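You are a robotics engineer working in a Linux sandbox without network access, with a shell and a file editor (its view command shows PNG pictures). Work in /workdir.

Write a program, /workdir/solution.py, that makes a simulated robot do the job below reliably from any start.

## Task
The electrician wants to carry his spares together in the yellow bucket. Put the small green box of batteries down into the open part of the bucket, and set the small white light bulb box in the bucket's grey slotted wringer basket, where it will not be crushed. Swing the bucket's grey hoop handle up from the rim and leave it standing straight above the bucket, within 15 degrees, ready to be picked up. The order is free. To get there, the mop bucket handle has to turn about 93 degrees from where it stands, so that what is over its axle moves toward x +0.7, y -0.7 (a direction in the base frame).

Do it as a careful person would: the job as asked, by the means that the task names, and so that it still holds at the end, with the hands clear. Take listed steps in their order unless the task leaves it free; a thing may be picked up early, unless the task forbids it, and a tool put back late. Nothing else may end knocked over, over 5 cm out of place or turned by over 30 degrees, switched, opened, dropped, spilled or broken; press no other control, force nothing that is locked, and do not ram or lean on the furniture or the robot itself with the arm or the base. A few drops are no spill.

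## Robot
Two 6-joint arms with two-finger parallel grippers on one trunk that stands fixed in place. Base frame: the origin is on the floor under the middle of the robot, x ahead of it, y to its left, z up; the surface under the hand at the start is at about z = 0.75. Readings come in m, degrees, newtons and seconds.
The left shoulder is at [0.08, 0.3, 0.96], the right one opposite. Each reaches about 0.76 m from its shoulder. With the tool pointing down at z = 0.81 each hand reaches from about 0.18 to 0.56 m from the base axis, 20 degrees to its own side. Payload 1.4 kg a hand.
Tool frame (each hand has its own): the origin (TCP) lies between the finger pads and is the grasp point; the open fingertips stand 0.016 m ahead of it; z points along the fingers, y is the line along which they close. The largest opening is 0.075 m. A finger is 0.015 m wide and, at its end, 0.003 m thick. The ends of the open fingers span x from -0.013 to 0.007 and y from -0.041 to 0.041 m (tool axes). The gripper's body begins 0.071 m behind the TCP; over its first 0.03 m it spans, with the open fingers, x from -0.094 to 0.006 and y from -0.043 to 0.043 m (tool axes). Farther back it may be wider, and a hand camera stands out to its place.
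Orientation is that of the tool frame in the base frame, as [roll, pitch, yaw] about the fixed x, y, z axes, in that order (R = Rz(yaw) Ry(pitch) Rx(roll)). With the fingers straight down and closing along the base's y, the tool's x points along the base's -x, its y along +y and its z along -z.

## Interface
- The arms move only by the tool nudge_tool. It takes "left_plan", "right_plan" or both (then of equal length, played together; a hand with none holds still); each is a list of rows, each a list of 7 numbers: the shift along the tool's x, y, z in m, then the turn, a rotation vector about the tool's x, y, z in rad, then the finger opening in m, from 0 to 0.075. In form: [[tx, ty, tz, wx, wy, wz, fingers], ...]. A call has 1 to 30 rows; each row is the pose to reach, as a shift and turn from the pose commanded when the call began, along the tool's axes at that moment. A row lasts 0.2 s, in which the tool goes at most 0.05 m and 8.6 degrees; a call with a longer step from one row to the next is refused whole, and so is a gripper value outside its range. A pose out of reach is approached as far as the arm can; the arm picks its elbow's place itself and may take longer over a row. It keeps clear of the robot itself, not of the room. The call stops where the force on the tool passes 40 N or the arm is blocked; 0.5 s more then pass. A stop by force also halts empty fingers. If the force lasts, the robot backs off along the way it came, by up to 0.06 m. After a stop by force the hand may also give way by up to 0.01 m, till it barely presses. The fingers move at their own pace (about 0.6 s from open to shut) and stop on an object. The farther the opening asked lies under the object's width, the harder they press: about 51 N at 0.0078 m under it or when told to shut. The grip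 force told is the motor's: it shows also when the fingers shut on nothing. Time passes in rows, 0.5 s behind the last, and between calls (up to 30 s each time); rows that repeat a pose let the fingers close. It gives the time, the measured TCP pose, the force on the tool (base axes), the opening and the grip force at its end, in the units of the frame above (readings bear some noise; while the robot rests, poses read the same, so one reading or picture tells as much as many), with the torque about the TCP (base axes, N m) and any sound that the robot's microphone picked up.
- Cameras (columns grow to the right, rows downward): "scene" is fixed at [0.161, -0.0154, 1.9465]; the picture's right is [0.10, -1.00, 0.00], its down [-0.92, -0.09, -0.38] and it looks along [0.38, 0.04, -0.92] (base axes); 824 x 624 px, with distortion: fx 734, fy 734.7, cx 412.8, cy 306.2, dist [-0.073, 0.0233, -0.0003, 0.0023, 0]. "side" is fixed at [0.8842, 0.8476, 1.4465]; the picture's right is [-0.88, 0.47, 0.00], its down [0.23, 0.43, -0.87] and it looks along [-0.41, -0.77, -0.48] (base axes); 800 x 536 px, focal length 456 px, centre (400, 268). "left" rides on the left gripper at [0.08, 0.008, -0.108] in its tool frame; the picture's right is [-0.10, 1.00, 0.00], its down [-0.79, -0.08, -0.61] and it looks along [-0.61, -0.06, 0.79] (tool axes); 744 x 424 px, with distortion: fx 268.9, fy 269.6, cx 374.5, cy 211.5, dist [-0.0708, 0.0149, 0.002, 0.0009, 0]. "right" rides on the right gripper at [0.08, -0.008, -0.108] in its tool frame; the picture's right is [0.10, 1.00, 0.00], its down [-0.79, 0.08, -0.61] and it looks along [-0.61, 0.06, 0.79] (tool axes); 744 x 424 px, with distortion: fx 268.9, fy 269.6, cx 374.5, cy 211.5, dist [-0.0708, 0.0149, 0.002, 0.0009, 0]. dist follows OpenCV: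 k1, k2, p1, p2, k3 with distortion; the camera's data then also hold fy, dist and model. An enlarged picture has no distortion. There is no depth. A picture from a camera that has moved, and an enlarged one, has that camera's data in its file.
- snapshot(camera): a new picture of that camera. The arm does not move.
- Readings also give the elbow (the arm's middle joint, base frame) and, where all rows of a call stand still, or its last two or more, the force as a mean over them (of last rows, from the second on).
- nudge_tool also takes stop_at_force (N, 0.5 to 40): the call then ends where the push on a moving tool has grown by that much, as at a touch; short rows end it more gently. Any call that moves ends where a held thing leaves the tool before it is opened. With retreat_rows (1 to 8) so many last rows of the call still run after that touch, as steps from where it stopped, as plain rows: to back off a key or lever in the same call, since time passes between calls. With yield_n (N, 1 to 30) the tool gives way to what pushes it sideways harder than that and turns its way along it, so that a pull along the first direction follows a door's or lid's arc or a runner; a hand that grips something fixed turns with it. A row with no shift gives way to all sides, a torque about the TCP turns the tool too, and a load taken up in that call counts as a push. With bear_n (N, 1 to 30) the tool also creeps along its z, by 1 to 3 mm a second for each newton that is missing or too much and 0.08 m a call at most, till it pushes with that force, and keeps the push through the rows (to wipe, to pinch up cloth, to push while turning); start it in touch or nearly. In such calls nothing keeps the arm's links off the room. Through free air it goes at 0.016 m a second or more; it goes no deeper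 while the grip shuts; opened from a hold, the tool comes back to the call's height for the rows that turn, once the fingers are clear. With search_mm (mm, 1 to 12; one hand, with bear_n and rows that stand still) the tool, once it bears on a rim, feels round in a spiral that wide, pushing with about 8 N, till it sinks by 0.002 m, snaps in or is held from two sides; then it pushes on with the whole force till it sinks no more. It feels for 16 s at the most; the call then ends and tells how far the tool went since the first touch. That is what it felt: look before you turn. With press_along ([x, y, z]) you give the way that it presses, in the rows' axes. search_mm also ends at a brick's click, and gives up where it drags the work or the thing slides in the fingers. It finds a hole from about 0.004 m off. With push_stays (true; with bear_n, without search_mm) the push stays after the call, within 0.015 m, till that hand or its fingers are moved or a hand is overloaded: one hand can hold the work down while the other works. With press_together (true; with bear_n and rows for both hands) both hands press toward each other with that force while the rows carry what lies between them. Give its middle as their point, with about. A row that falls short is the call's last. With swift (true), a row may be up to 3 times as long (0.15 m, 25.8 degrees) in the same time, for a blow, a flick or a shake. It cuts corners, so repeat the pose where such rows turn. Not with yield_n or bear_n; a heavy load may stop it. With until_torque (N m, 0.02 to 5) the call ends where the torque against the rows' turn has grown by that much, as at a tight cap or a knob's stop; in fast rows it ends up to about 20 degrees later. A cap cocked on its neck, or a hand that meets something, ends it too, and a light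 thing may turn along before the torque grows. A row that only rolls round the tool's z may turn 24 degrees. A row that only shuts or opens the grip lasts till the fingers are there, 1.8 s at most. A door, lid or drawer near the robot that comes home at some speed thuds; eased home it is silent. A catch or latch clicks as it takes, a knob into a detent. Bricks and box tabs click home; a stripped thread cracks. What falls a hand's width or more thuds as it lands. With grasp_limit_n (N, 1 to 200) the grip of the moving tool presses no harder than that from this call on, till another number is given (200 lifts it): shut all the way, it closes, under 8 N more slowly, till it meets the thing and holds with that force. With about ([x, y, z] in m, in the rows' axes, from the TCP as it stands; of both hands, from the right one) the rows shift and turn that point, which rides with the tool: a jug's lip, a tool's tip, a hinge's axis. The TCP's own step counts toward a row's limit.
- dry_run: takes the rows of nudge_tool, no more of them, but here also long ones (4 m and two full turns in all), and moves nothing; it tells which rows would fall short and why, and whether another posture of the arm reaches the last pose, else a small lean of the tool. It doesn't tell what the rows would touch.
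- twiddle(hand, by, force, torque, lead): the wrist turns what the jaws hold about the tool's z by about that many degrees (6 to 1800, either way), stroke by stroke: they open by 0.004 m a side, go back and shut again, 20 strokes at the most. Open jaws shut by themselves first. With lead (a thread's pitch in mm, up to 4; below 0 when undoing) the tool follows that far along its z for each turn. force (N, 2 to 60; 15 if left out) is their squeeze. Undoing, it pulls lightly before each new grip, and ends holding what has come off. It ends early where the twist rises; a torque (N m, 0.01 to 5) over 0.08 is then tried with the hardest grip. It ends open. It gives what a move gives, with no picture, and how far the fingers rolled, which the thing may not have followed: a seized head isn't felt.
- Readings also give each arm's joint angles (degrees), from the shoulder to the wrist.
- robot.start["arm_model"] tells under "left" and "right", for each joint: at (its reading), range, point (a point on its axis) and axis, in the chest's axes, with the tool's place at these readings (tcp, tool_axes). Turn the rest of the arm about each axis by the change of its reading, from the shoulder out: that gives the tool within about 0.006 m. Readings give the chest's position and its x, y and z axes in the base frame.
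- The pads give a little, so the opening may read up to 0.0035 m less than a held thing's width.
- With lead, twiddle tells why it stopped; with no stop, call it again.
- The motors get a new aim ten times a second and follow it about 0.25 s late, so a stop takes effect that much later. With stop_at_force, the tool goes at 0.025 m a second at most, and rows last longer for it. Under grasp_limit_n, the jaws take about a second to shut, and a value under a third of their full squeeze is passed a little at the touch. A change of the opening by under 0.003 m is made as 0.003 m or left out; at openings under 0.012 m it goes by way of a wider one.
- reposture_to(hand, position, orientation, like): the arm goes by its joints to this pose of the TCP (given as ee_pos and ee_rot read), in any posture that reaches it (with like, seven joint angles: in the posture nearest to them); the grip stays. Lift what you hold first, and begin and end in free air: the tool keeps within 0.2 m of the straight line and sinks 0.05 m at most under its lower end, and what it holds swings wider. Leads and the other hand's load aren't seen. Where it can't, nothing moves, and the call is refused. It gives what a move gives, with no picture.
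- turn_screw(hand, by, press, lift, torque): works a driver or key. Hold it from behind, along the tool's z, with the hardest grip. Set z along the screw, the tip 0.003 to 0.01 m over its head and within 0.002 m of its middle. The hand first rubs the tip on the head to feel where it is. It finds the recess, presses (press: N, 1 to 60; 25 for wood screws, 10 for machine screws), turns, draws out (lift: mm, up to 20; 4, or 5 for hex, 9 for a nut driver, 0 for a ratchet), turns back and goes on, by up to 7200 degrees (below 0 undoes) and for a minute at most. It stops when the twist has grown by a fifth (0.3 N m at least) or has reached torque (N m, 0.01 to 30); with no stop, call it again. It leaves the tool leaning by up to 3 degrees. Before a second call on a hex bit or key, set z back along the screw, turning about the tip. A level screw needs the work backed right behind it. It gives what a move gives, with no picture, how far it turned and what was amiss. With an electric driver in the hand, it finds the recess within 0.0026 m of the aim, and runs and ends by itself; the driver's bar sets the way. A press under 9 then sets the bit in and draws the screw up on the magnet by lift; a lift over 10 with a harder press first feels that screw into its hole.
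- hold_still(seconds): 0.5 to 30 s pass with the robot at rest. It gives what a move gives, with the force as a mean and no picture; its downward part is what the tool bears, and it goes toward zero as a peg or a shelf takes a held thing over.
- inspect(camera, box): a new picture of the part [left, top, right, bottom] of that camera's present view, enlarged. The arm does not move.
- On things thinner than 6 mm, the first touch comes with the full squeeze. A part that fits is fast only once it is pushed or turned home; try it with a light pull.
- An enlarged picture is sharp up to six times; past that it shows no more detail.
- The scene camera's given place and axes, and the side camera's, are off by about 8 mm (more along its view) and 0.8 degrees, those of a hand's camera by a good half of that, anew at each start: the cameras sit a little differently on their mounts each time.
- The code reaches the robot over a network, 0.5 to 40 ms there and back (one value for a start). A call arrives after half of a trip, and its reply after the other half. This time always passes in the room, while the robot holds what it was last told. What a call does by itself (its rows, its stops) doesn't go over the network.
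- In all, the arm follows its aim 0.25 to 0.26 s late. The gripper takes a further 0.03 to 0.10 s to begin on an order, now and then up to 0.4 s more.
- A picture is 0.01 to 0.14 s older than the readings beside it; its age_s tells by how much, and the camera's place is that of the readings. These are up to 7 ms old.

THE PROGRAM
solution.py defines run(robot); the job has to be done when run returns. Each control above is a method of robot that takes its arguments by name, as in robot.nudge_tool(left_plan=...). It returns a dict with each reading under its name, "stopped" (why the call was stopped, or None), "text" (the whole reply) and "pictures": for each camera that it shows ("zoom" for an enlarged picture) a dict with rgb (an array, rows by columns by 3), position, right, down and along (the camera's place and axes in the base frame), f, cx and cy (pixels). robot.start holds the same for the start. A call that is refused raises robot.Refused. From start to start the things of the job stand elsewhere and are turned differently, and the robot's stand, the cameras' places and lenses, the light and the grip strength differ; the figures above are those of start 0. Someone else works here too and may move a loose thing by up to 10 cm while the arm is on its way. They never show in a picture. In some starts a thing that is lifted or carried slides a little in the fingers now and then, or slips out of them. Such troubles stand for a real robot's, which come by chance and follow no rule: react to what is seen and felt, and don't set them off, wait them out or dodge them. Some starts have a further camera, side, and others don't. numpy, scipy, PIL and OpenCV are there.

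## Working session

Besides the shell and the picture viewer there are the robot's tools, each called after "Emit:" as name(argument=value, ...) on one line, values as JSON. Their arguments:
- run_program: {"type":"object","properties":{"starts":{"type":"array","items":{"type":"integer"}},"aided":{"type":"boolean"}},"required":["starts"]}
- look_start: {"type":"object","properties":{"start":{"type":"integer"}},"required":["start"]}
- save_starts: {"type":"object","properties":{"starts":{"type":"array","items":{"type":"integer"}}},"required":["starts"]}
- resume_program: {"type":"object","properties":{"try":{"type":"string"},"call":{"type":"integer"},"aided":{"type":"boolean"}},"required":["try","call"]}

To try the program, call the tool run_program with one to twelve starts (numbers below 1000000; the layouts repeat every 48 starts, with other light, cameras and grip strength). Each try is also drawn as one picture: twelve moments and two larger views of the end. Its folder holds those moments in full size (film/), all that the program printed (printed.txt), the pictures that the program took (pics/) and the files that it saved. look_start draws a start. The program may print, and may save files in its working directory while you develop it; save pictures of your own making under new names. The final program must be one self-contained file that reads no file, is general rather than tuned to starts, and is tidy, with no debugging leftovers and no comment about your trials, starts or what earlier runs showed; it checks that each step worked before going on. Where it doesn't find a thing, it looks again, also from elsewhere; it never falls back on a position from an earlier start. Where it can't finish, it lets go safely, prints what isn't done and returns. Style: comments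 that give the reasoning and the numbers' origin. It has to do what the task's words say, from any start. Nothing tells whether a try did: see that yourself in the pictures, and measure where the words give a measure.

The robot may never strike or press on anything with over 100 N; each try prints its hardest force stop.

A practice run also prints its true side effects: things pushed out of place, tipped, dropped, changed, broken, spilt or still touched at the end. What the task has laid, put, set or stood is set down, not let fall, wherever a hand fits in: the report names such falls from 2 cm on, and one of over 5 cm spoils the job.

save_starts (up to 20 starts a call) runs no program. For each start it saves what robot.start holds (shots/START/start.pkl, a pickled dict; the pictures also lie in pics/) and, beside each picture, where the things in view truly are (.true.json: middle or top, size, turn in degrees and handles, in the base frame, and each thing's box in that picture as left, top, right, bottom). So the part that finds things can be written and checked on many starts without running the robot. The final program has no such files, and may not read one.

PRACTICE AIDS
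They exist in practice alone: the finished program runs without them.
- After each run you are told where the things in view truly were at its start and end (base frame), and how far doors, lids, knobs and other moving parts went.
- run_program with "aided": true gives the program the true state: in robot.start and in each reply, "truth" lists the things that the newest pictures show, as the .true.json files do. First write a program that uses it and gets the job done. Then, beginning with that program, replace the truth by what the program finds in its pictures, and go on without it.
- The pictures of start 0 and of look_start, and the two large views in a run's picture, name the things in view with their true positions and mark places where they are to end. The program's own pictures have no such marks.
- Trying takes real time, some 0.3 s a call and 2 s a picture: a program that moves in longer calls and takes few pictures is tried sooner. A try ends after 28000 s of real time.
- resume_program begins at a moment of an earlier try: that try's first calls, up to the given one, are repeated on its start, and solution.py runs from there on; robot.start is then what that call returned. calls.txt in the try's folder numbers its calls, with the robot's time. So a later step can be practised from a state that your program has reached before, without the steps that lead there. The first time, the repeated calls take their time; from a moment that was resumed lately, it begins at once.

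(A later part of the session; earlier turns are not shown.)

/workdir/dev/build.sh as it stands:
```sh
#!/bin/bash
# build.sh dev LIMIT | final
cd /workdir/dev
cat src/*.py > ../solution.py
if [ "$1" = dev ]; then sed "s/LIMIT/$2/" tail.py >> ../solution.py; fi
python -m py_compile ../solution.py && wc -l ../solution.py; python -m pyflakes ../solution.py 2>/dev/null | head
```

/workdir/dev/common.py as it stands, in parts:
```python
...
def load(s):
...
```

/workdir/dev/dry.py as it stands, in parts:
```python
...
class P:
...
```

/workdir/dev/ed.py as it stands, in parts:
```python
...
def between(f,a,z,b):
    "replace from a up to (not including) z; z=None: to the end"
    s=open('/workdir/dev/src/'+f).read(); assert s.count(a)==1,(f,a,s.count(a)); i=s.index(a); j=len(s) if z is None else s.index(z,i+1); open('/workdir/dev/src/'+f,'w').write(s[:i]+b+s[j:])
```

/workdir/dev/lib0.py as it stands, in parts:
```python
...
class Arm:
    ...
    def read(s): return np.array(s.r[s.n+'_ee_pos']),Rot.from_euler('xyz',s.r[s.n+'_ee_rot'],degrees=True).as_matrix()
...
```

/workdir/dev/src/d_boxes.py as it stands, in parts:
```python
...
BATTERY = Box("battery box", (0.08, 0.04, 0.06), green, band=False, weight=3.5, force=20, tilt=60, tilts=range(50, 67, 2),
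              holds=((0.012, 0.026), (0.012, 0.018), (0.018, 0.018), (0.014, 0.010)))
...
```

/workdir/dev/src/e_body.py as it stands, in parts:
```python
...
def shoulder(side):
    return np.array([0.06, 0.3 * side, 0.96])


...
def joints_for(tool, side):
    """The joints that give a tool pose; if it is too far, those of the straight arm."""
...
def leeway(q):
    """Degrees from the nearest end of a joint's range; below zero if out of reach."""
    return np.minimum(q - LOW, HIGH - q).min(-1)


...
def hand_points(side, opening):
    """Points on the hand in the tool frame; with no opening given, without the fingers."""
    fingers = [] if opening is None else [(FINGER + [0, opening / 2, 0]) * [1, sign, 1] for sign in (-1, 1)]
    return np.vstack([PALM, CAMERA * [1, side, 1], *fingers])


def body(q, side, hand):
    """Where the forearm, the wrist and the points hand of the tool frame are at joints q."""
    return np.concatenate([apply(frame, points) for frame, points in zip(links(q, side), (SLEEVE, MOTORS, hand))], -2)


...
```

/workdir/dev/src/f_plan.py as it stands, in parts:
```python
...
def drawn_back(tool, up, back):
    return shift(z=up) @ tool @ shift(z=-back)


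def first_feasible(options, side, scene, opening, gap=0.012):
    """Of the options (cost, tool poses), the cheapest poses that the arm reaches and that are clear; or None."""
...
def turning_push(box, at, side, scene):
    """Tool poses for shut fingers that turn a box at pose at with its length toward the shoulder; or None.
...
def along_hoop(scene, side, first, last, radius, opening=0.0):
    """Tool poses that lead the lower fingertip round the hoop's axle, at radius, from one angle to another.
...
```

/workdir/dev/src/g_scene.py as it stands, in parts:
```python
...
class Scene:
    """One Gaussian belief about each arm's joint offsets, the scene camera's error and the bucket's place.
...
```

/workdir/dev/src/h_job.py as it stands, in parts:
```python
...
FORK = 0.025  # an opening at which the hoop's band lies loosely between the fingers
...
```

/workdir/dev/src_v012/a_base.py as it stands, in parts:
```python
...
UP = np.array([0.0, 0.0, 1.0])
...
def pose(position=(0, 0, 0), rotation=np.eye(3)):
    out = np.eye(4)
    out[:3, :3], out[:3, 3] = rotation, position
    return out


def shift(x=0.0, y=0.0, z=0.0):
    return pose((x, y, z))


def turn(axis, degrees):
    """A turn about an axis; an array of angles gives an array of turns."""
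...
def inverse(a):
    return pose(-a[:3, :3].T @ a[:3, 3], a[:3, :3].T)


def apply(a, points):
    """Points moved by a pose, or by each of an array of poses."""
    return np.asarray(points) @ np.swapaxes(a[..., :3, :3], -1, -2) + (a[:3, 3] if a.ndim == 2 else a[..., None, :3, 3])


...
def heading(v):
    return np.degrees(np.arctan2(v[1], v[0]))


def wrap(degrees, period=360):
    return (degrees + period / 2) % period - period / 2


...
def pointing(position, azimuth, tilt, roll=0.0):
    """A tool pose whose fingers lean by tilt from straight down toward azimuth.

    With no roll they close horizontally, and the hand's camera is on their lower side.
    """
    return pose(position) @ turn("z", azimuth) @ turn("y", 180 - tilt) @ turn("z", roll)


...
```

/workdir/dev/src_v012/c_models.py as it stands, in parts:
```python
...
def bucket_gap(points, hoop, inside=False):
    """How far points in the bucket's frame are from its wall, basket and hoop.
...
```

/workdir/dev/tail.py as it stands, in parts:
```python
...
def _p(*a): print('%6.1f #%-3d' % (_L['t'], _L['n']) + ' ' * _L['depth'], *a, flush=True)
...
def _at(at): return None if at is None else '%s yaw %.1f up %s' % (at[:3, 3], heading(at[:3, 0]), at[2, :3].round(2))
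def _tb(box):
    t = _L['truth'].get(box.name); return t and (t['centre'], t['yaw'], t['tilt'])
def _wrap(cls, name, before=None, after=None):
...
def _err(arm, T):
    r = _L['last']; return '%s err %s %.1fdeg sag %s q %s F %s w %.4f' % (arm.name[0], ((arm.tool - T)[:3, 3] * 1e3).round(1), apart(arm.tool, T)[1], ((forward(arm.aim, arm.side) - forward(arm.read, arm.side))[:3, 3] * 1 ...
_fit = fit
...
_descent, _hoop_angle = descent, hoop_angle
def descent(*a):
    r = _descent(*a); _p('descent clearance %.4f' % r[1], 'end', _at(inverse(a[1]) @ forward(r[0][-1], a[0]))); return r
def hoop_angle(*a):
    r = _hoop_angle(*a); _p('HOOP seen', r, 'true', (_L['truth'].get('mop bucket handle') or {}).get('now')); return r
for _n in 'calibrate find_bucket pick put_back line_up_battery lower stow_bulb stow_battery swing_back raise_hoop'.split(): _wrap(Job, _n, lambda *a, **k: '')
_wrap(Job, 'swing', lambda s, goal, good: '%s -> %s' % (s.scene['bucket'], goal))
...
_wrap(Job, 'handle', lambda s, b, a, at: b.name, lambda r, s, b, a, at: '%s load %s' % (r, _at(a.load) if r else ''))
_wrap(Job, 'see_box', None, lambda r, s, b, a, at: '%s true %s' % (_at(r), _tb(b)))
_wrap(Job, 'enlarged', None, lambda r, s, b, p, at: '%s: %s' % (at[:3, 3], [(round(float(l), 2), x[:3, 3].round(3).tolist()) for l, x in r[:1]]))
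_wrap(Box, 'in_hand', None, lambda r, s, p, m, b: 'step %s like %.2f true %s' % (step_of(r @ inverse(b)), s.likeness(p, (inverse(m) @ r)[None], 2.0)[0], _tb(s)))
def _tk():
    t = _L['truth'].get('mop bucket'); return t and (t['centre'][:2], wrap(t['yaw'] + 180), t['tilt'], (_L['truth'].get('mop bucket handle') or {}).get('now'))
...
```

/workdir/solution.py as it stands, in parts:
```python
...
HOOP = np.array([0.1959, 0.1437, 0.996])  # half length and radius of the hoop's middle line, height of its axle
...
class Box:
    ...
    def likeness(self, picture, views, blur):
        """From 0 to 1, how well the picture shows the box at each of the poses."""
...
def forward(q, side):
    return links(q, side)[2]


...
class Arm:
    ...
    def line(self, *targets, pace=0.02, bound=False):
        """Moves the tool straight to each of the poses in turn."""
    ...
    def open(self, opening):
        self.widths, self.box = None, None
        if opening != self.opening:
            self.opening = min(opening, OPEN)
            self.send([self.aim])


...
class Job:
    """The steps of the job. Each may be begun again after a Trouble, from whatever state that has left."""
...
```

```bash
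cd /workdir/dev; cat src/b_vision.py; cat lib.py
```

```text
# ---------------------------------------------------------------- pictures

def sample(image, uv):
    """The image's values at the points uv, interpolated."""
    flat = np.asarray(uv, np.float32).reshape(-1, 2)
    # cv2.remap takes maps of limited size only, so fold the list into rows.
    folded = np.resize(flat, (len(flat) // 1000 + 1, 1000, 2))
    out = cv2.remap(image, folded, None, cv2.INTER_LINEAR, borderMode=cv2.BORDER_REPLICATE)
    return out.reshape(-1, *image.shape[2:])[:len(flat)].reshape(*np.shape(uv)[:-1], *image.shape[2:])


def yellowness(colour):
    """About 0.3 on the bucket and under 0.15 on wood; a ratio, so that shade does not change it."""
    r, g, b = np.moveaxis(colour, -1, 0)
    return (np.minimum(r, g) - b - 0.5 * np.abs(g - 0.8 * r)) / (r + g + 10)


class Edges:
    """Edge points of a picture with their normals, searchable by place and direction."""
    BINS = 16

    def __init__(self, uv, normal, size):
        self.uv, self.normal, self.size, self.fields = uv, normal, size, None

    def distance(self, uv, normal):
        """Pixels from each of uv to the nearest edge that faces about the same way."""
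        height, width = self.size
        if self.fields is None:
            self.fields = np.empty((self.BINS, height, width), np.float32)
            for k in range(self.BINS):
                angle = 2 * np.pi * k / self.BINS
                col, row = self.uv[self.normal @ [np.cos(angle), np.sin(angle)] > 0.94].round().astype(int).T
                free = np.ones(self.size, np.uint8)
                free[row, col] = 0
                self.fields[k] = np.minimum(cv2.distanceTransform(free, cv2.DIST_L2, 3), 99)
        k = np.round(np.arctan2(normal[..., 1], normal[..., 0]) / (2 * np.pi) * self.BINS).astype(int) % self.BINS
        col, row = np.moveaxis(uv.round().astype(int), -1, 0)
        return self.fields[k, row.clip(0, height - 1), col.clip(0, width - 1)]

    def offset(self, uv, normal, reach):
        """Pixels along each normal to the nearest like edge; 99 where there is none within reach."""
        if not len(self.uv) or not len(uv):
            return np.full(len(uv), 99.0)
        weight = 2.2 * reach  # so that a normal which is 26 degrees off is out of reach
        tree = cKDTree(np.hstack([self.uv, weight * self.normal]), balanced_tree=False)
        far, k = tree.query(np.hstack([uv, weight * normal]))
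        return np.where(far < reach, ((self.uv[k] - uv) * normal).sum(1), 99.0)


def told_pose(data):
    axes = np.array([data["right"], data["down"], data["along"]], float).T
    return pose(data["position"], Rotation.from_matrix(axes).as_matrix())


class Picture:
    """One camera picture: its lens and its edges. camera(unknowns) is the pose that it was taken from."""

    def __init__(self, data, camera=None, fixed=False):
        self.camera, self.fixed = camera, fixed
        self.colour = cv2.GaussianBlur(np.asarray(data["rgb"], np.float32), (0, 0), 1.0)
        self.size = self.colour.shape[:2]
        self.focal = np.array([data["f"], data.get("fy") or data["f"]])
        self.centre = np.array([data["cx"], data["cy"]])
        self.dist = np.zeros(5) if data.get("dist") is None else np.array(data["dist"], float)
        self.hidden = np.zeros(self.size, np.uint8)
        uv, normal = self.find_edges()
        self.plain = Edges(np.vstack([uv, uv]), np.vstack([normal, -normal]), self.size)
        # Yellow edges have their normals pointing out of the yellow.
        back, front = (yellowness(sample(self.colour, uv + d * normal)) for d in (-3, 3))
        keep = (np.maximum(back, front) > 0.17) & (np.minimum(back, front) < 0.21) & (np.abs(back - front) > 0.06)
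        self.yellow = Edges(uv[keep], (normal * np.sign(back - front)[:, None])[keep], self.size)

    def find_edges(self):
        """Ridges of the colour gradient, placed between pixels by a parabola."""
        gx, gy = (cv2.Sobel(self.colour, cv2.CV_32F, k, 1 - k, scale=1 / 8) for k in (1, 0))
        xx, yy, xy = (gx * gx).sum(2), (gy * gy).sum(2), (gx * gy).sum(2)
        strength = np.sqrt((xx + yy + np.hypot(xx - yy, 2 * xy)) / 2)
        # Most of a picture is flat, so the median gradient is its grain.
        row, col = np.nonzero(strength[3:-3, 3:-3] > max(1.5, 2 * np.median(strength)))
        row, col = row + 3, col + 3
        angle = 0.5 * np.arctan2(2 * xy[row, col], xx[row, col] - yy[row, col])
        uv, normal = np.stack([col, row], 1).astype(float), np.stack([np.cos(angle), np.sin(angle)], 1)
        low, mid, high = sample(strength, uv - normal), strength[row, col], sample(strength, uv + normal)
        k = (mid > low) & (mid >= high)
        return uv[k] + normal[k] * (0.5 * (low - high)[k] / (low + high - 2 * mid)[k])[:, None], normal[k]

    def distort(self, xy):
        k1, k2, p1, p2, k3 = self.dist
        x, y = xy[..., 0], xy[..., 1]
        r = x * x + y * y
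        gain = 1 + r * (k1 + r * (k2 + r * k3))
        return np.stack([x * gain + 2 * p1 * x * y + p2 * (r + 2 * x * x),
                         y * gain + 2 * p2 * x * y + p1 * (r + 2 * y * y)], -1)

    def project(self, points):
        """Pixels of points in the camera's frame."""
        xy = points[..., :2] / np.maximum(points[..., 2:], 0.005)
        return self.distort(xy.clip(-3, 3)) * self.focal + self.centre

    def rays(self, uv):
        """Directions in the camera's frame of the pixels uv."""
        xy = seen = (np.asarray(uv) - self.centre) / self.focal
        for _ in range(10):
            xy = xy + seen - self.distort(xy)
        return np.concatenate([xy, np.ones_like(xy[..., :1])], -1)

    def hide(self, points):
        """Marks what lies within these points of the camera's frame as covered."""
        cv2.fillConvexPoly(self.hidden, cv2.convexHull(self.project(points).astype(np.int32)), 1)

    def shows(self, uv):
        height, width = self.size
        col, row = np.moveaxis(uv.round().astype(int), -1, 0)
        inside = (col > 4) & (col < width - 5) & (row > 4) & (row < height - 5)
        return inside & (self.hidden[row.clip(0, height - 1), col.clip(0, width - 1)] == 0)


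# ---------------------------------------------------------------- shapes

YELLOW, GREY, BAND = 1, 2, 3  # labels of faces: an outline runs where the label changes


def grid_faces(grid):
    return np.stack([grid[:-1, :-1], grid[:-1, 1:], grid[1:, 1:], grid[1:, :-1]], 2).reshape(-1, 4, 3)


def patch(corners, n=6):
    """A four-cornered patch as n by n faces."""
    a, b, c, d = np.asarray(corners, float)
    s, t = np.meshgrid(*[np.linspace(0, 1, n + 1)] * 2)
    s, t = s[..., None], t[..., None]
    return grid_faces((1 - t) * (a + s * (b - a)) + t * (d + s * (c - d)))


def cuboid(low, high, n=6):
    """The six sides of a box, each as n by n faces."""
    corners = np.array([[x, y, z] for x in (low[0], high[0]) for y in (low[1], high[1]) for z in (low[2], high[2])])
    sides = ((0, 1, 3, 2), (4, 5, 7, 6), (0, 1, 5, 4), (2, 3, 7, 6), (0, 2, 6, 4), (1, 3, 7, 5))
    return [patch(corners[list(side)], n) for side in sides]


def swept(profile, centre=0.0, arc=360, n=48):
    """A profile of (half length, half width, height) swept round an oval."""
    a, b, z = np.asarray(profile, float).T[..., None]
    t = np.radians(np.linspace(0, arc, n + 1))
    return grid_faces(np.stack([centre + a * np.cos(t), b * np.sin(t), z + 0 * t], -1))


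class Shape:
    """A rigid thing as small labelled faces, of which it tells the outline that a camera sees."""

    def __init__(self, parts):
        self.faces = np.concatenate([faces for faces, _ in parts])
        self.labels = np.concatenate([np.full(len(faces), label) for faces, label in parts])
        start, end = self.faces.reshape(-1, 3), np.roll(self.faces, -1, 1).reshape(-1, 3)
        keys = np.column_stack([((start + end) / 2 + 1e-7).round(5), self.labels.repeat(4)])
        _, self.first, self.shared = np.unique(keys, axis=0, return_index=True, return_inverse=True)
        self.start, self.end = start[self.first], end[self.first]

    def draw(self, picture, view):
        """Which face each pixel shows (-1 for none), painted from far to near, and how far each face is."""
        points = apply(view, self.faces)
        corners = (16 * picture.project(points)).round().astype(np.int32)
        far = np.linalg.norm(points.mean(1), axis=1)
        image = np.full(picture.size, -1, np.int32)
        order = np.argsort(-far)
        for k in order[points[order, :, 2].min(1) > 0.005]:
            cv2.fillConvexPoly(image, corners[k], int(k), cv2.LINE_8, 4)
        return image, far

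    def outline(self, picture, view):
        """Points of the visible outline, their normals in the picture, and which of them bound yellow."""
        image, far = self.draw(picture, view)
        corners = picture.project(apply(view, self.faces))
        along = np.roll(corners, -1, 1) - corners
        outward = unit(along[..., ::-1] * [1, -1])
        outward *= np.sign((outward * (corners + along / 2 - corners.mean(1, keepdims=True))).sum(2, keepdims=True))
        # The faces at an edge lie on both sides of it within a surface, and on one side at an outline.
        normal = np.zeros((len(self.first), 2))
        np.add.at(normal, self.shared.ravel(), outward.reshape(-1, 2))
        length = np.linalg.norm(along, axis=2).ravel()[self.first].clip(0, 150)
        length *= (np.linalg.norm(normal, axis=1) > 0.5) & (apply(view, self.start)[:, 2] > 0.02)
        # One point every 4 pixels along those edges.
        at = np.interp(np.arange(2, length.sum() - 1, 4), np.r_[0, length.cumsum()], np.arange(len(length) + 1))
        edge = at.astype(int)
        points = self.start[edge] + (self.end - self.start)[edge] * (at % 1)[:, None]
        uv = picture.project(apply(view, points))
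        keep = picture.shows(uv)
        points, uv, face, normal = points[keep], uv[keep], self.first[edge[keep]] // 4, unit(normal[edge[keep]])
        inner, outer = (image[tuple((uv + d * normal).round().astype(int).T[::-1])] for d in (-1.5, 2.5))
        own, beyond = self.labels[face], np.where(outer < 0, 0, self.labels[outer])
        keep = ((inner >= 0) & (self.labels[inner] == own) & (far[inner] > far[face] - 0.06) & (beyond != own)
                & ((outer < 0) | (far[outer] > far[face] - 0.005)))
        normal[beyond == YELLOW] *= -1
        return points[keep], normal[keep], ((own == YELLOW) | (beyond == YELLOW))[keep]


def search(shape, picture, view, spread, rng):
    """The step of a shape's pose, of covariance spread, that lays its outline best on the edges.

    Random poses are drawn, and drawn again round the best of them, with an ever sharper measure.
    """
    points, normal, yellow = shape.outline(picture, view)
    if len(points) < 10:
        return np.zeros(6)
    k = rng.permutation(len(points))[:130]
    points, normal, yellow = points[k], normal[k], yellow[k]
    # Colour makes a yellow edge far less likely to be mistaken than a plain one.
    weights = np.where(yellow, 3.0, 1.0) / np.where(yellow, 3.0, 1.0).sum()
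    values, vectors = np.linalg.eigh(spread)
    root = vectors * np.sqrt(values.clip(0))
    draws = rng.normal(size=(3000, 6))
    for blur, scatter in ((7, 0.4), (5, 0.25), (3.5, 0.14), (2.5, 0.07), (2, 0)):
        steps = draws @ root.T
        moved = points @ Rotation.from_rotvec(steps[:, 3:]).as_matrix().transpose(0, 2, 1) + steps[:, None, :3]
        uv = picture.project(apply(view, moved))
        far = np.empty(uv.shape[:2])
        for edges, k in ((picture.yellow, yellow), (picture.plain, ~yellow)):
            if k.any():
                far[:, k] = edges.distance(uv[:, k], normal[k])
        merit = 1 / (1 + (far / blur) ** 2) @ weights - 0.003 * (draws ** 2).sum(1)
        best = draws[np.argsort(-merit)[:40]]
        draws = np.vstack([best, best.repeat(25, 0) + scatter * rng.normal(size=(1000, 6))])
    return root @ best[0]


def derivative(view_of, x):
    """How a shape's pose steps, in its own frame, with each of the unknowns x."""
    back = inverse(view_of(x))
    return np.stack([step_of(back @ view_of(x + 1e-5 * e)) for e in np.eye(len(x))], 1) / 1e-5


def offsets(picture, uv, normal, yellow, reach):
    out = np.empty(len(uv))
    for edges, k in ((picture.yellow, yellow), (picture.plain, ~yellow)):
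        out[k] = edges.offset(uv[k], normal[k], reach)
    return out


def fit(shape, picture, view_of, mean, cov, tries=2):
    """Fits unknowns x, on which the shape's pose view_of(x) before the camera depends, to the edges.

    mean and cov are what is known of x beforehand. Returns the share of the outline that
    then lies within 1.5 pixels of an edge, and the new mean and cov.
    """
    rng = np.random.default_rng(0)
    start = derivative(view_of, mean)
    spread = start @ cov @ start.T
    prior = np.linalg.inv(cov)
    best = 0.0, mean, cov
    for _ in range(tries):
        step = search(shape, picture, view_of(mean), spread, rng)
        x = mean + cov @ start.T @ np.linalg.solve(spread + 1e-10 * np.eye(6), step)
        for k, reach in enumerate((8, 8, 6, 4, 4, 3, 3, 3)):
            view = view_of(x)
            if k % 2 == 0:
                points, normal, yellow = shape.outline(picture, view)
                slope = derivative(view_of, x)
            if len(points) < 20:
                break
            uv = picture.project(apply(view, points))
            off = offsets(picture, uv, normal, yellow, reach)
            jac = np.stack([((picture.project(apply(view @ nudged(1e-5 * e), points)) - uv) * normal).sum(1)
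                            for e in np.eye(6)], 1) @ slope / 1e-5
            # Neighbouring points err together: count the outline as 60 measures of reach / 4 pixels.
            weight = 60 / max(len(off), 60) / (reach / 4) ** 2 / (1 + (2.5 * off / reach) ** 2) ** 2 * (off < 99)
            information = jac.T @ (jac * weight[:, None]) + prior
            x = x + np.linalg.solve(information, jac.T @ (weight * off) - prior @ (x - mean))
        else:
            share = np.mean(np.abs(off) < 1.5)
            if share > best[0]:
                best = share, x, np.linalg.inv(information)
    return best

import glob,pickle,time
import numpy as np
exec(''.join(open(f).read() for f in sorted(glob.glob('/workdir/dev/src/*.py'))))
from common import load,tile,save,gam
np.set_printoptions(suppress=True,linewidth=220,precision=4)
def tool(r,h): return pose(r[h+'_ee_pos'],Rotation.from_euler('xyz',r[h+'_ee_rot'],degrees=True).as_matrix())
def shot(run,tag):
    a,r=pickle.load(open(f'/workdir/runs/{run}/shot_{tag}.pkl','rb')); k,c=list(r['pictures'].items())[0]; return a,k,c,r
def overlay(pic,shape,view,box=None,scale=2,im=None):
    P,n,y=shape.outline(pic,view); uv=pic.project(apply(view,P)); off=offsets(pic,uv,n,y,4)
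    if box is None: box=[0,0,pic.size[1],pic.size[0]]
    box=[max(0,int(b)) for b in box]
    if im is None: im=cv2.resize(gam(pic.colour.clip(0,255),.65)[box[1]:box[3],box[0]:box[2]],None,fx=scale,fy=scale,interpolation=cv2.INTER_CUBIC)
    for q,o in zip((uv-box[:2]+.5)*scale-.5,off):
        cv2.circle(im,(int(round(q[0])),int(round(q[1]))),2 if scale>=2 else 1,(0,255,0) if abs(o)<1.5 else (255,0,255) if o>50 else (255,0,0) if o>0 else (0,0,255),-1)
    return im
```

```bash
cd /workdir/dev; export OMP_NUM_THREADS=1; cat > t10.py <<'E'
from lib import *
import lib
st,tr=load(10)
at=pose(tr['battery box']['centre'])@turn('z',tr['battery box']['yaw']); print(tr['battery box']['centre'],tr['battery box']['yaw'],tr['mop bucket']['centre'])
sc=Scene(); sc.mean[18:]=np.r_[tr['mop bucket']['centre'][:2],45.]
print('radial',heading(at[:3,3]-shoulder(1)),np.linalg.norm((at[:3,3]-shoulder(1))[:2]))
of=lib.first_feasible
def ff(options,side,scene,opening,gap=.012):
    hand=hand_points(side,opening); out=[]
    for c,tools in sorted(options,key=lambda o:o[0]):
        q=np.array([joints_for(t,side) for t in tools]); P=body(q,side,hand)
        out.append((round(float(leeway(q).min()),1),round(c,1),round(1e3*(P[...,2].min()-.75)),round(1e3*bucket_gap(apply(inverse(scene.bucket),P),93).min()),leeway(q).round()))
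    print(*sorted(out,key=lambda o:-o[0])[:8],sep='\n')
    return of(options,side,scene,opening,gap)
lib.first_feasible=ff
print(turning_push(BATTERY,at,1,sc) is not None)
for k in range(48):
    st,tr=load(k); c=tr['battery box']['centre']; r=heading(np.array(c)-shoulder(1)); print(k,'%.3f'%np.linalg.norm((c-shoulder(1))[:2]),'%.0f'%wrap(tr['battery box']['yaw']-r,180),end=' | ')
E
python t10.py; python dry.py "[10]"
```

```text
[0.792, 0.392, 0.78] -81.0 [0.577, -0.024, 0.895]
radial 7.163547465832369 0.7377587681620599
(17.1, 12.0, -3, 174, array([42., 17., 18., 27., 33., 36.]))
(16.7, 14.0, -3, 153, array([41., 17., 17., 26., 32., 35.]))
(10.6, 10.0, -3, 196, array([37., 11., 13., 23., 30., 34.]))
(2.1, 8.0, 9, 173, array([34.,  2.,  4., 18., 26., 30.]))
(1.2, 10.0, 9, 152, array([34.,  1.,  1., 17., 24., 28.]))
(-8.2, -4.0, 18, 205, array([-8., -8., -8., -8., -8., -8.]))
(-8.2, -2.0, 18, 189, array([-8., -8., -8., -8., -8., -5.]))
(-8.2, 0.0, 17, 201, array([-8., -8., -8., -8., -8., -8.]))
False
0 0.697 62 | 1 0.731 -31 | 2 0.717 3 | 3 0.635 -79 | 4 0.710 -62 | 5 0.653 -56 | 6 0.661 -19 | 7 0.733 69 | 8 0.719 -27 | 9 0.639 -67 | 10 0.738 -88 | 11 0.735 77 | 12 0.706 19 | 13 0.711 40 | 14 0.732 -54 | 15 0.668 -53 | 16 0.633 56 | 17 0.695 60 | 18 0.698 -48 | 19 0.740 29 | 20 0.715 -81 | 21 0.719 -56 | 22 0.662 -54 | 23 0.724 -42 | 24 0.634 -20 | 25 0.640 30 | 26 0.629 -88 | 27 0.717 31 | 28 0.724 74 | 29 0.684 55 | 30 0.637 15 | 31 0.578 -43 | 32 0.708 -28 | 33 0.729 -46 | 34 0.733 50 | 35 0.702 -61 | 36 0.735 67 | 37 0.690 15 | 38 0.737 -49 | 39 0.669 69 | 40 0.706 20 | 41 0.621 -5 | 42 0.697 -33 | 43 0.647 -42 | 44 0.629 3 | 45 0.659 35 | 46 0.699 -49 | 47 0.678 82 | 10 ['clr 21 uv -67 1 lean 3', 'Trouble with putting the battery box in the bucket: the battery box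 is out of reach.', 'Trouble with putting the battery box in the bucket: the battery box is out of reach.', 'Trouble with putting the battery box in the bucket: the battery box is out of reach.', 'Trouble with putting the battery box in the bucket: the battery box is out of reach.', 'Trouble with putting the battery box in the bucket: the battery box is out of reach.', 'Not done: putting the battery box in the bucket.'] t 127 calls 45 pics 26 {}
```

```bash
cd /workdir/dev; export OMP_NUM_THREADS=1; cat > e1.py <<'E'
from ed import *
between('src/f_plan.py','''    turns = turn("z", sense * np.linspace(0, np.clip(abs(askew), 15, 40), 4))''','''    return first_feasible(options, side, scene, 0.0)''',
'''    options = []
    # Far out, the hand gets there only if it pushes flatter, and so higher for its camera's sake, or less far.
    for most, rise, tilt, aside in product((40, 22), (0, 0.01), range(30, 67, 4), (-10, 0, 10, 20)):
        turns = turn("z", sense * np.linspace(0, np.clip(abs(askew), 15, most), 4))
        tips = [apply(frame, touch + [-0.016, 0, 0]), *apply(frame @ pivot @ turns @ inverse(pivot), touch[None])[:, 0]]
        tools = [pointing(tip + rise * UP, radial - sense * aside, tilt) @ shift(0.008, 0, -0.014) for tip in tips]
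        options.append((abs(tilt - 50) - aside / 5 + 300 * rise - most, [drawn_back(tools[0], 0.03, 0.04), *tools]))
''')
E
cat ed.py; python e1.py; sed -n '/^def turning_push/,/^# The way down/p' src/f_plan.py; python dry.py "[10]"
```

```text
def sub(f,a,b):
    s=open('/workdir/dev/src/'+f).read(); assert s.count(a)==1,(f,a,s.count(a)); open('/workdir/dev/src/'+f,'w').write(s.replace(a,b))
def between(f,a,z,b):
    "replace from a up to (not including) z; z=None: to the end"
    s=open('/workdir/dev/src/'+f).read(); assert s.count(a)==1,(f,a,s.count(a)); i=s.index(a); j=len(s) if z is None else s.index(z,i+1); open('/workdir/dev/src/'+f,'w').write(s[:i]+b+s[j:])
def turning_push(box, at, side, scene):
    """Tool poses for shut fingers that turn a box at pose at with its length toward the shoulder; or None.

    The fingertip pushes on the box's near end, off its middle. A box of this size that is pushed
    there, 24 degrees off the end's normal, turns about a point 0.022 m from its middle.
    """
    upright = np.abs(at[2, :3]).argmax()
    across, along = sorted({0, 1, 2} - {upright}, key=lambda k: box.size[k])
    radial = heading(at[:3, 3] - shoulder(side))
    # A box that lies crosswise is pushed toward the bucket: on that side there is table for certain.
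    bias = 10 * np.sign(wrap(heading(scene.bucket[:3, 3] - shoulder(side)) - radial))
    askew = wrap(heading(at[:3, along]) - radial - bias, 180) + bias
    sense, frame = -np.sign(askew), standing((*at[:2, 3], radial + askew))
    # The fingertip reaches 5 mm beyond this point, which makes up for an error in the box's place.
    touch = np.array([-box.size[along] / 2, -sense * (box.size[across] / 2 - 0.012), at[2, 3] + 0.002])
    pivot = shift(0.009, 0.02 * sense)
    turns = turn("z", sense * np.linspace(0, np.clip(abs(askew), 15, 40), 4))
    tips = [apply(frame, touch + [-0.016, 0, 0]), *(apply(frame @ pivot @ t @ inverse(pivot), touch) for t in turns)]
    options = []
    for tilt, aside in product(range(30, 63, 4), (-10, 0, 10, 20)):
        tools = [pointing(tip, radial - sense * aside, tilt) @ shift(0.008, 0, -0.014) for tip in tips]
        options.append((abs(tilt - 50) - aside / 5, [drawn_back(tools[0], 0.03, 0.04), *tools]))
    return first_feasible(options, side, scene, 0.0)


# The way down the open part, for the left arm and a bucket turned to it: the TCP in the bucket's frame, and
10 ['clr 21 uv -67 1 lean 3', 'Trouble with putting the battery box in the bucket: the battery box is out of reach.', 'Trouble with putting the battery box in the bucket: the battery box is out of reach.', 'Trouble with putting the battery box in the bucket: the battery box is out of reach.', 'Trouble with putting the battery box in the bucket: the battery box is out of reach.', 'Trouble with putting the battery box in the bucket: the battery box is out of reach.', 'Not done: putting the battery box in the bucket.'] t 127 calls 45 pics 26 {}Traceback (most recent call last):
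  File "/workdir/dev/e1.py", line 2, in <module>
    between('src/f_plan.py','''    turns = turn("z", sense * np.linspace(0, np.clip(abs(askew), 15, 40), 4))''','''    return first_feasible(options, side, scene, 0.0)''',
    ~~~~~~~^^^^^^^^^^^^^^^^^^^^^^^^^^^^^^^^^^^^^^^^^^^^^^^^^^^^^^^^^^^^^^^^^^^^^^^^^^^^^^^^^^^^^^^^^^^^^^^^^^^^^^^^^^^^^^^^^^^^^^^^^^^^^^^^^^^^^^^^^^^^^^^^^^^^^^^^^^^^^^^^
    '''    options = []
    ^^^^^^^^^^^^^^^^^^^
    ...<5 lines>...
            options.append((abs(tilt - 50) - aside / 5 + 300 * rise - most, [drawn_back(tools[0], 0.03, 0.04), *tools]))
            ^^^^^^^^^^^^^^^^^^^^^^^^^^^^^^^^^^^^^^^^^^^^^^^^^^^^^^^^^^^^^^^^^^^^^^^^^^^^^^^^^^^^^^^^^^^^^^^^^^^^^^^^^^^^
    ''')
    ^^^^
  File "/workdir/dev/ed.py", line 5, in between
    s=open('/workdir/dev/src/'+f).read(); assert s.count(a)==1,(f,a,s.count(a)); i=s.index(a); j=len(s) if z is None else s.index(z,i+1); open('/workdir/dev/src/'+f,'w').write(s[:i]+b+s[j:])
      ~~~~^^^^^^^^^^^^^^^^^^^^^^^
FileNotFoundError: [Errno 2] No such file or directory: '/workdir/dev/src/src/f_plan.py'
```

```bash
cd /workdir/dev; export OMP_NUM_THREADS=1; sed -i "s#src/f_plan.py#f_plan.py#" e1.py; python e1.py; python dry.py "[10]"
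python - <<'E'
s=open('/workdir/dev/tail.py').read()
s=s.replace("r = _descent(*a); _p('descent clearance %.4f' % r[1], 'end', _at(inverse(a[1]) @ forward(r[0][-1], a[0]))); return r",
 "r = _descent(*a); A = a[0]; _p('descent clearance %.4f' % r[1], 'end', _at(inverse(A.scene.bucket) @ forward(r[0][-1], A.side) @ A.load)); return r")
s=s.replace("'calibrate find_bucket pick put_back line_up_battery lower stow_bulb stow_battery swing_back raise_hoop'","'calibrate find_bucket pick put_back line_up_battery lower stow_bulb stow_battery swing_back raise_hoop lift_hoop'")
s=s.replace("""_wrap(Job, 'enlarged', None, lambda r, s, b, p, at: '%s: %s' % (at[:3, 3], [(round(float(l), 2), x[:3, 3].round(3).tolist()) for l, x in r[:1]]))""",
"""_wrap(Job, 'enlarged', None, lambda r, s, b, p, at: '%d: %s true %s' % (len(at), [(round(float(l), 2), x[:3, 3].round(3).tolist()) for l, x in sorted(r, key=lambda i: -i[0])[:3]], _tb(b)))
_wrap(Box, 'close_up', None, lambda r, s, p, c, b, *a: '%s like %.2f believed %s like %.2f true %s' % (_at(r), -1 if r is None else s.likeness(p, (inverse(c) @ r)[None], 2.0)[0], b[:3, 3], s.likeness(p, (inverse(c) @ b)[None], 2.0)[0], _tb(s)))
_wrap(Job, 'push_hoop', lambda s, a, b: (a, b))
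_wrap(Job, 'attempt', lambda s, w, *a: w, lambda r, s, w, *a: '%s %s cpu %.0f' % (w, r, time.process_time()))""")
s=s.replace("""_wrap(Job, 'see_box', None, lambda r, s, b, a, at: '%s true %s' % (_at(r), _tb(b)))\n""","")
s=s.replace("arm.name + '_wrist_force'), arm.width)","arm.name + '_wrist_force'), arm.width) + ' f %s' % arm.force.round(1)")
open('/workdir/dev/tail.py','w').write(s)
E
cat > hoopexp.py <<'E'
def _push(self, first, last):
    arm, scene = self.left, self.scene
    for goal in (35, 24, 16, 10, 3):
        arm.line(*along_hoop(scene, arm.side, first, goal, HOOP[1] - 0.003, FORK), pace=0.008, free=False)
        r = self.robot.snapshot(camera='scene'); _p('EXP pushed', goal, _tk(), _err(arm, along_hoop(scene, arm.side, goal, goal, HOOP[1] - 0.003, FORK)[0]))
        if goal == 3: break
        first = goal + 4
        arm.line(*along_hoop(scene, arm.side, goal, first, HOOP[1] - 0.003, FORK), pace=0.008, free=False)
        r = self.robot.snapshot(camera='scene'); _p('EXP back', first, _tk())
Job.push_hoop = _push
E
./build.sh dev 5000; cat hoopexp.py >> ../solution.py
```

```text
10 ['clr 21 uv -67 1 lean 3', 'push', 'push', 'swing', 'clr 6 uv 59 20 lean 20 ld 11 20', 'swing', 'OK'] t 212 calls 94 pics 34 {'lower:bucket': 2}
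1768 ../solution.py
```

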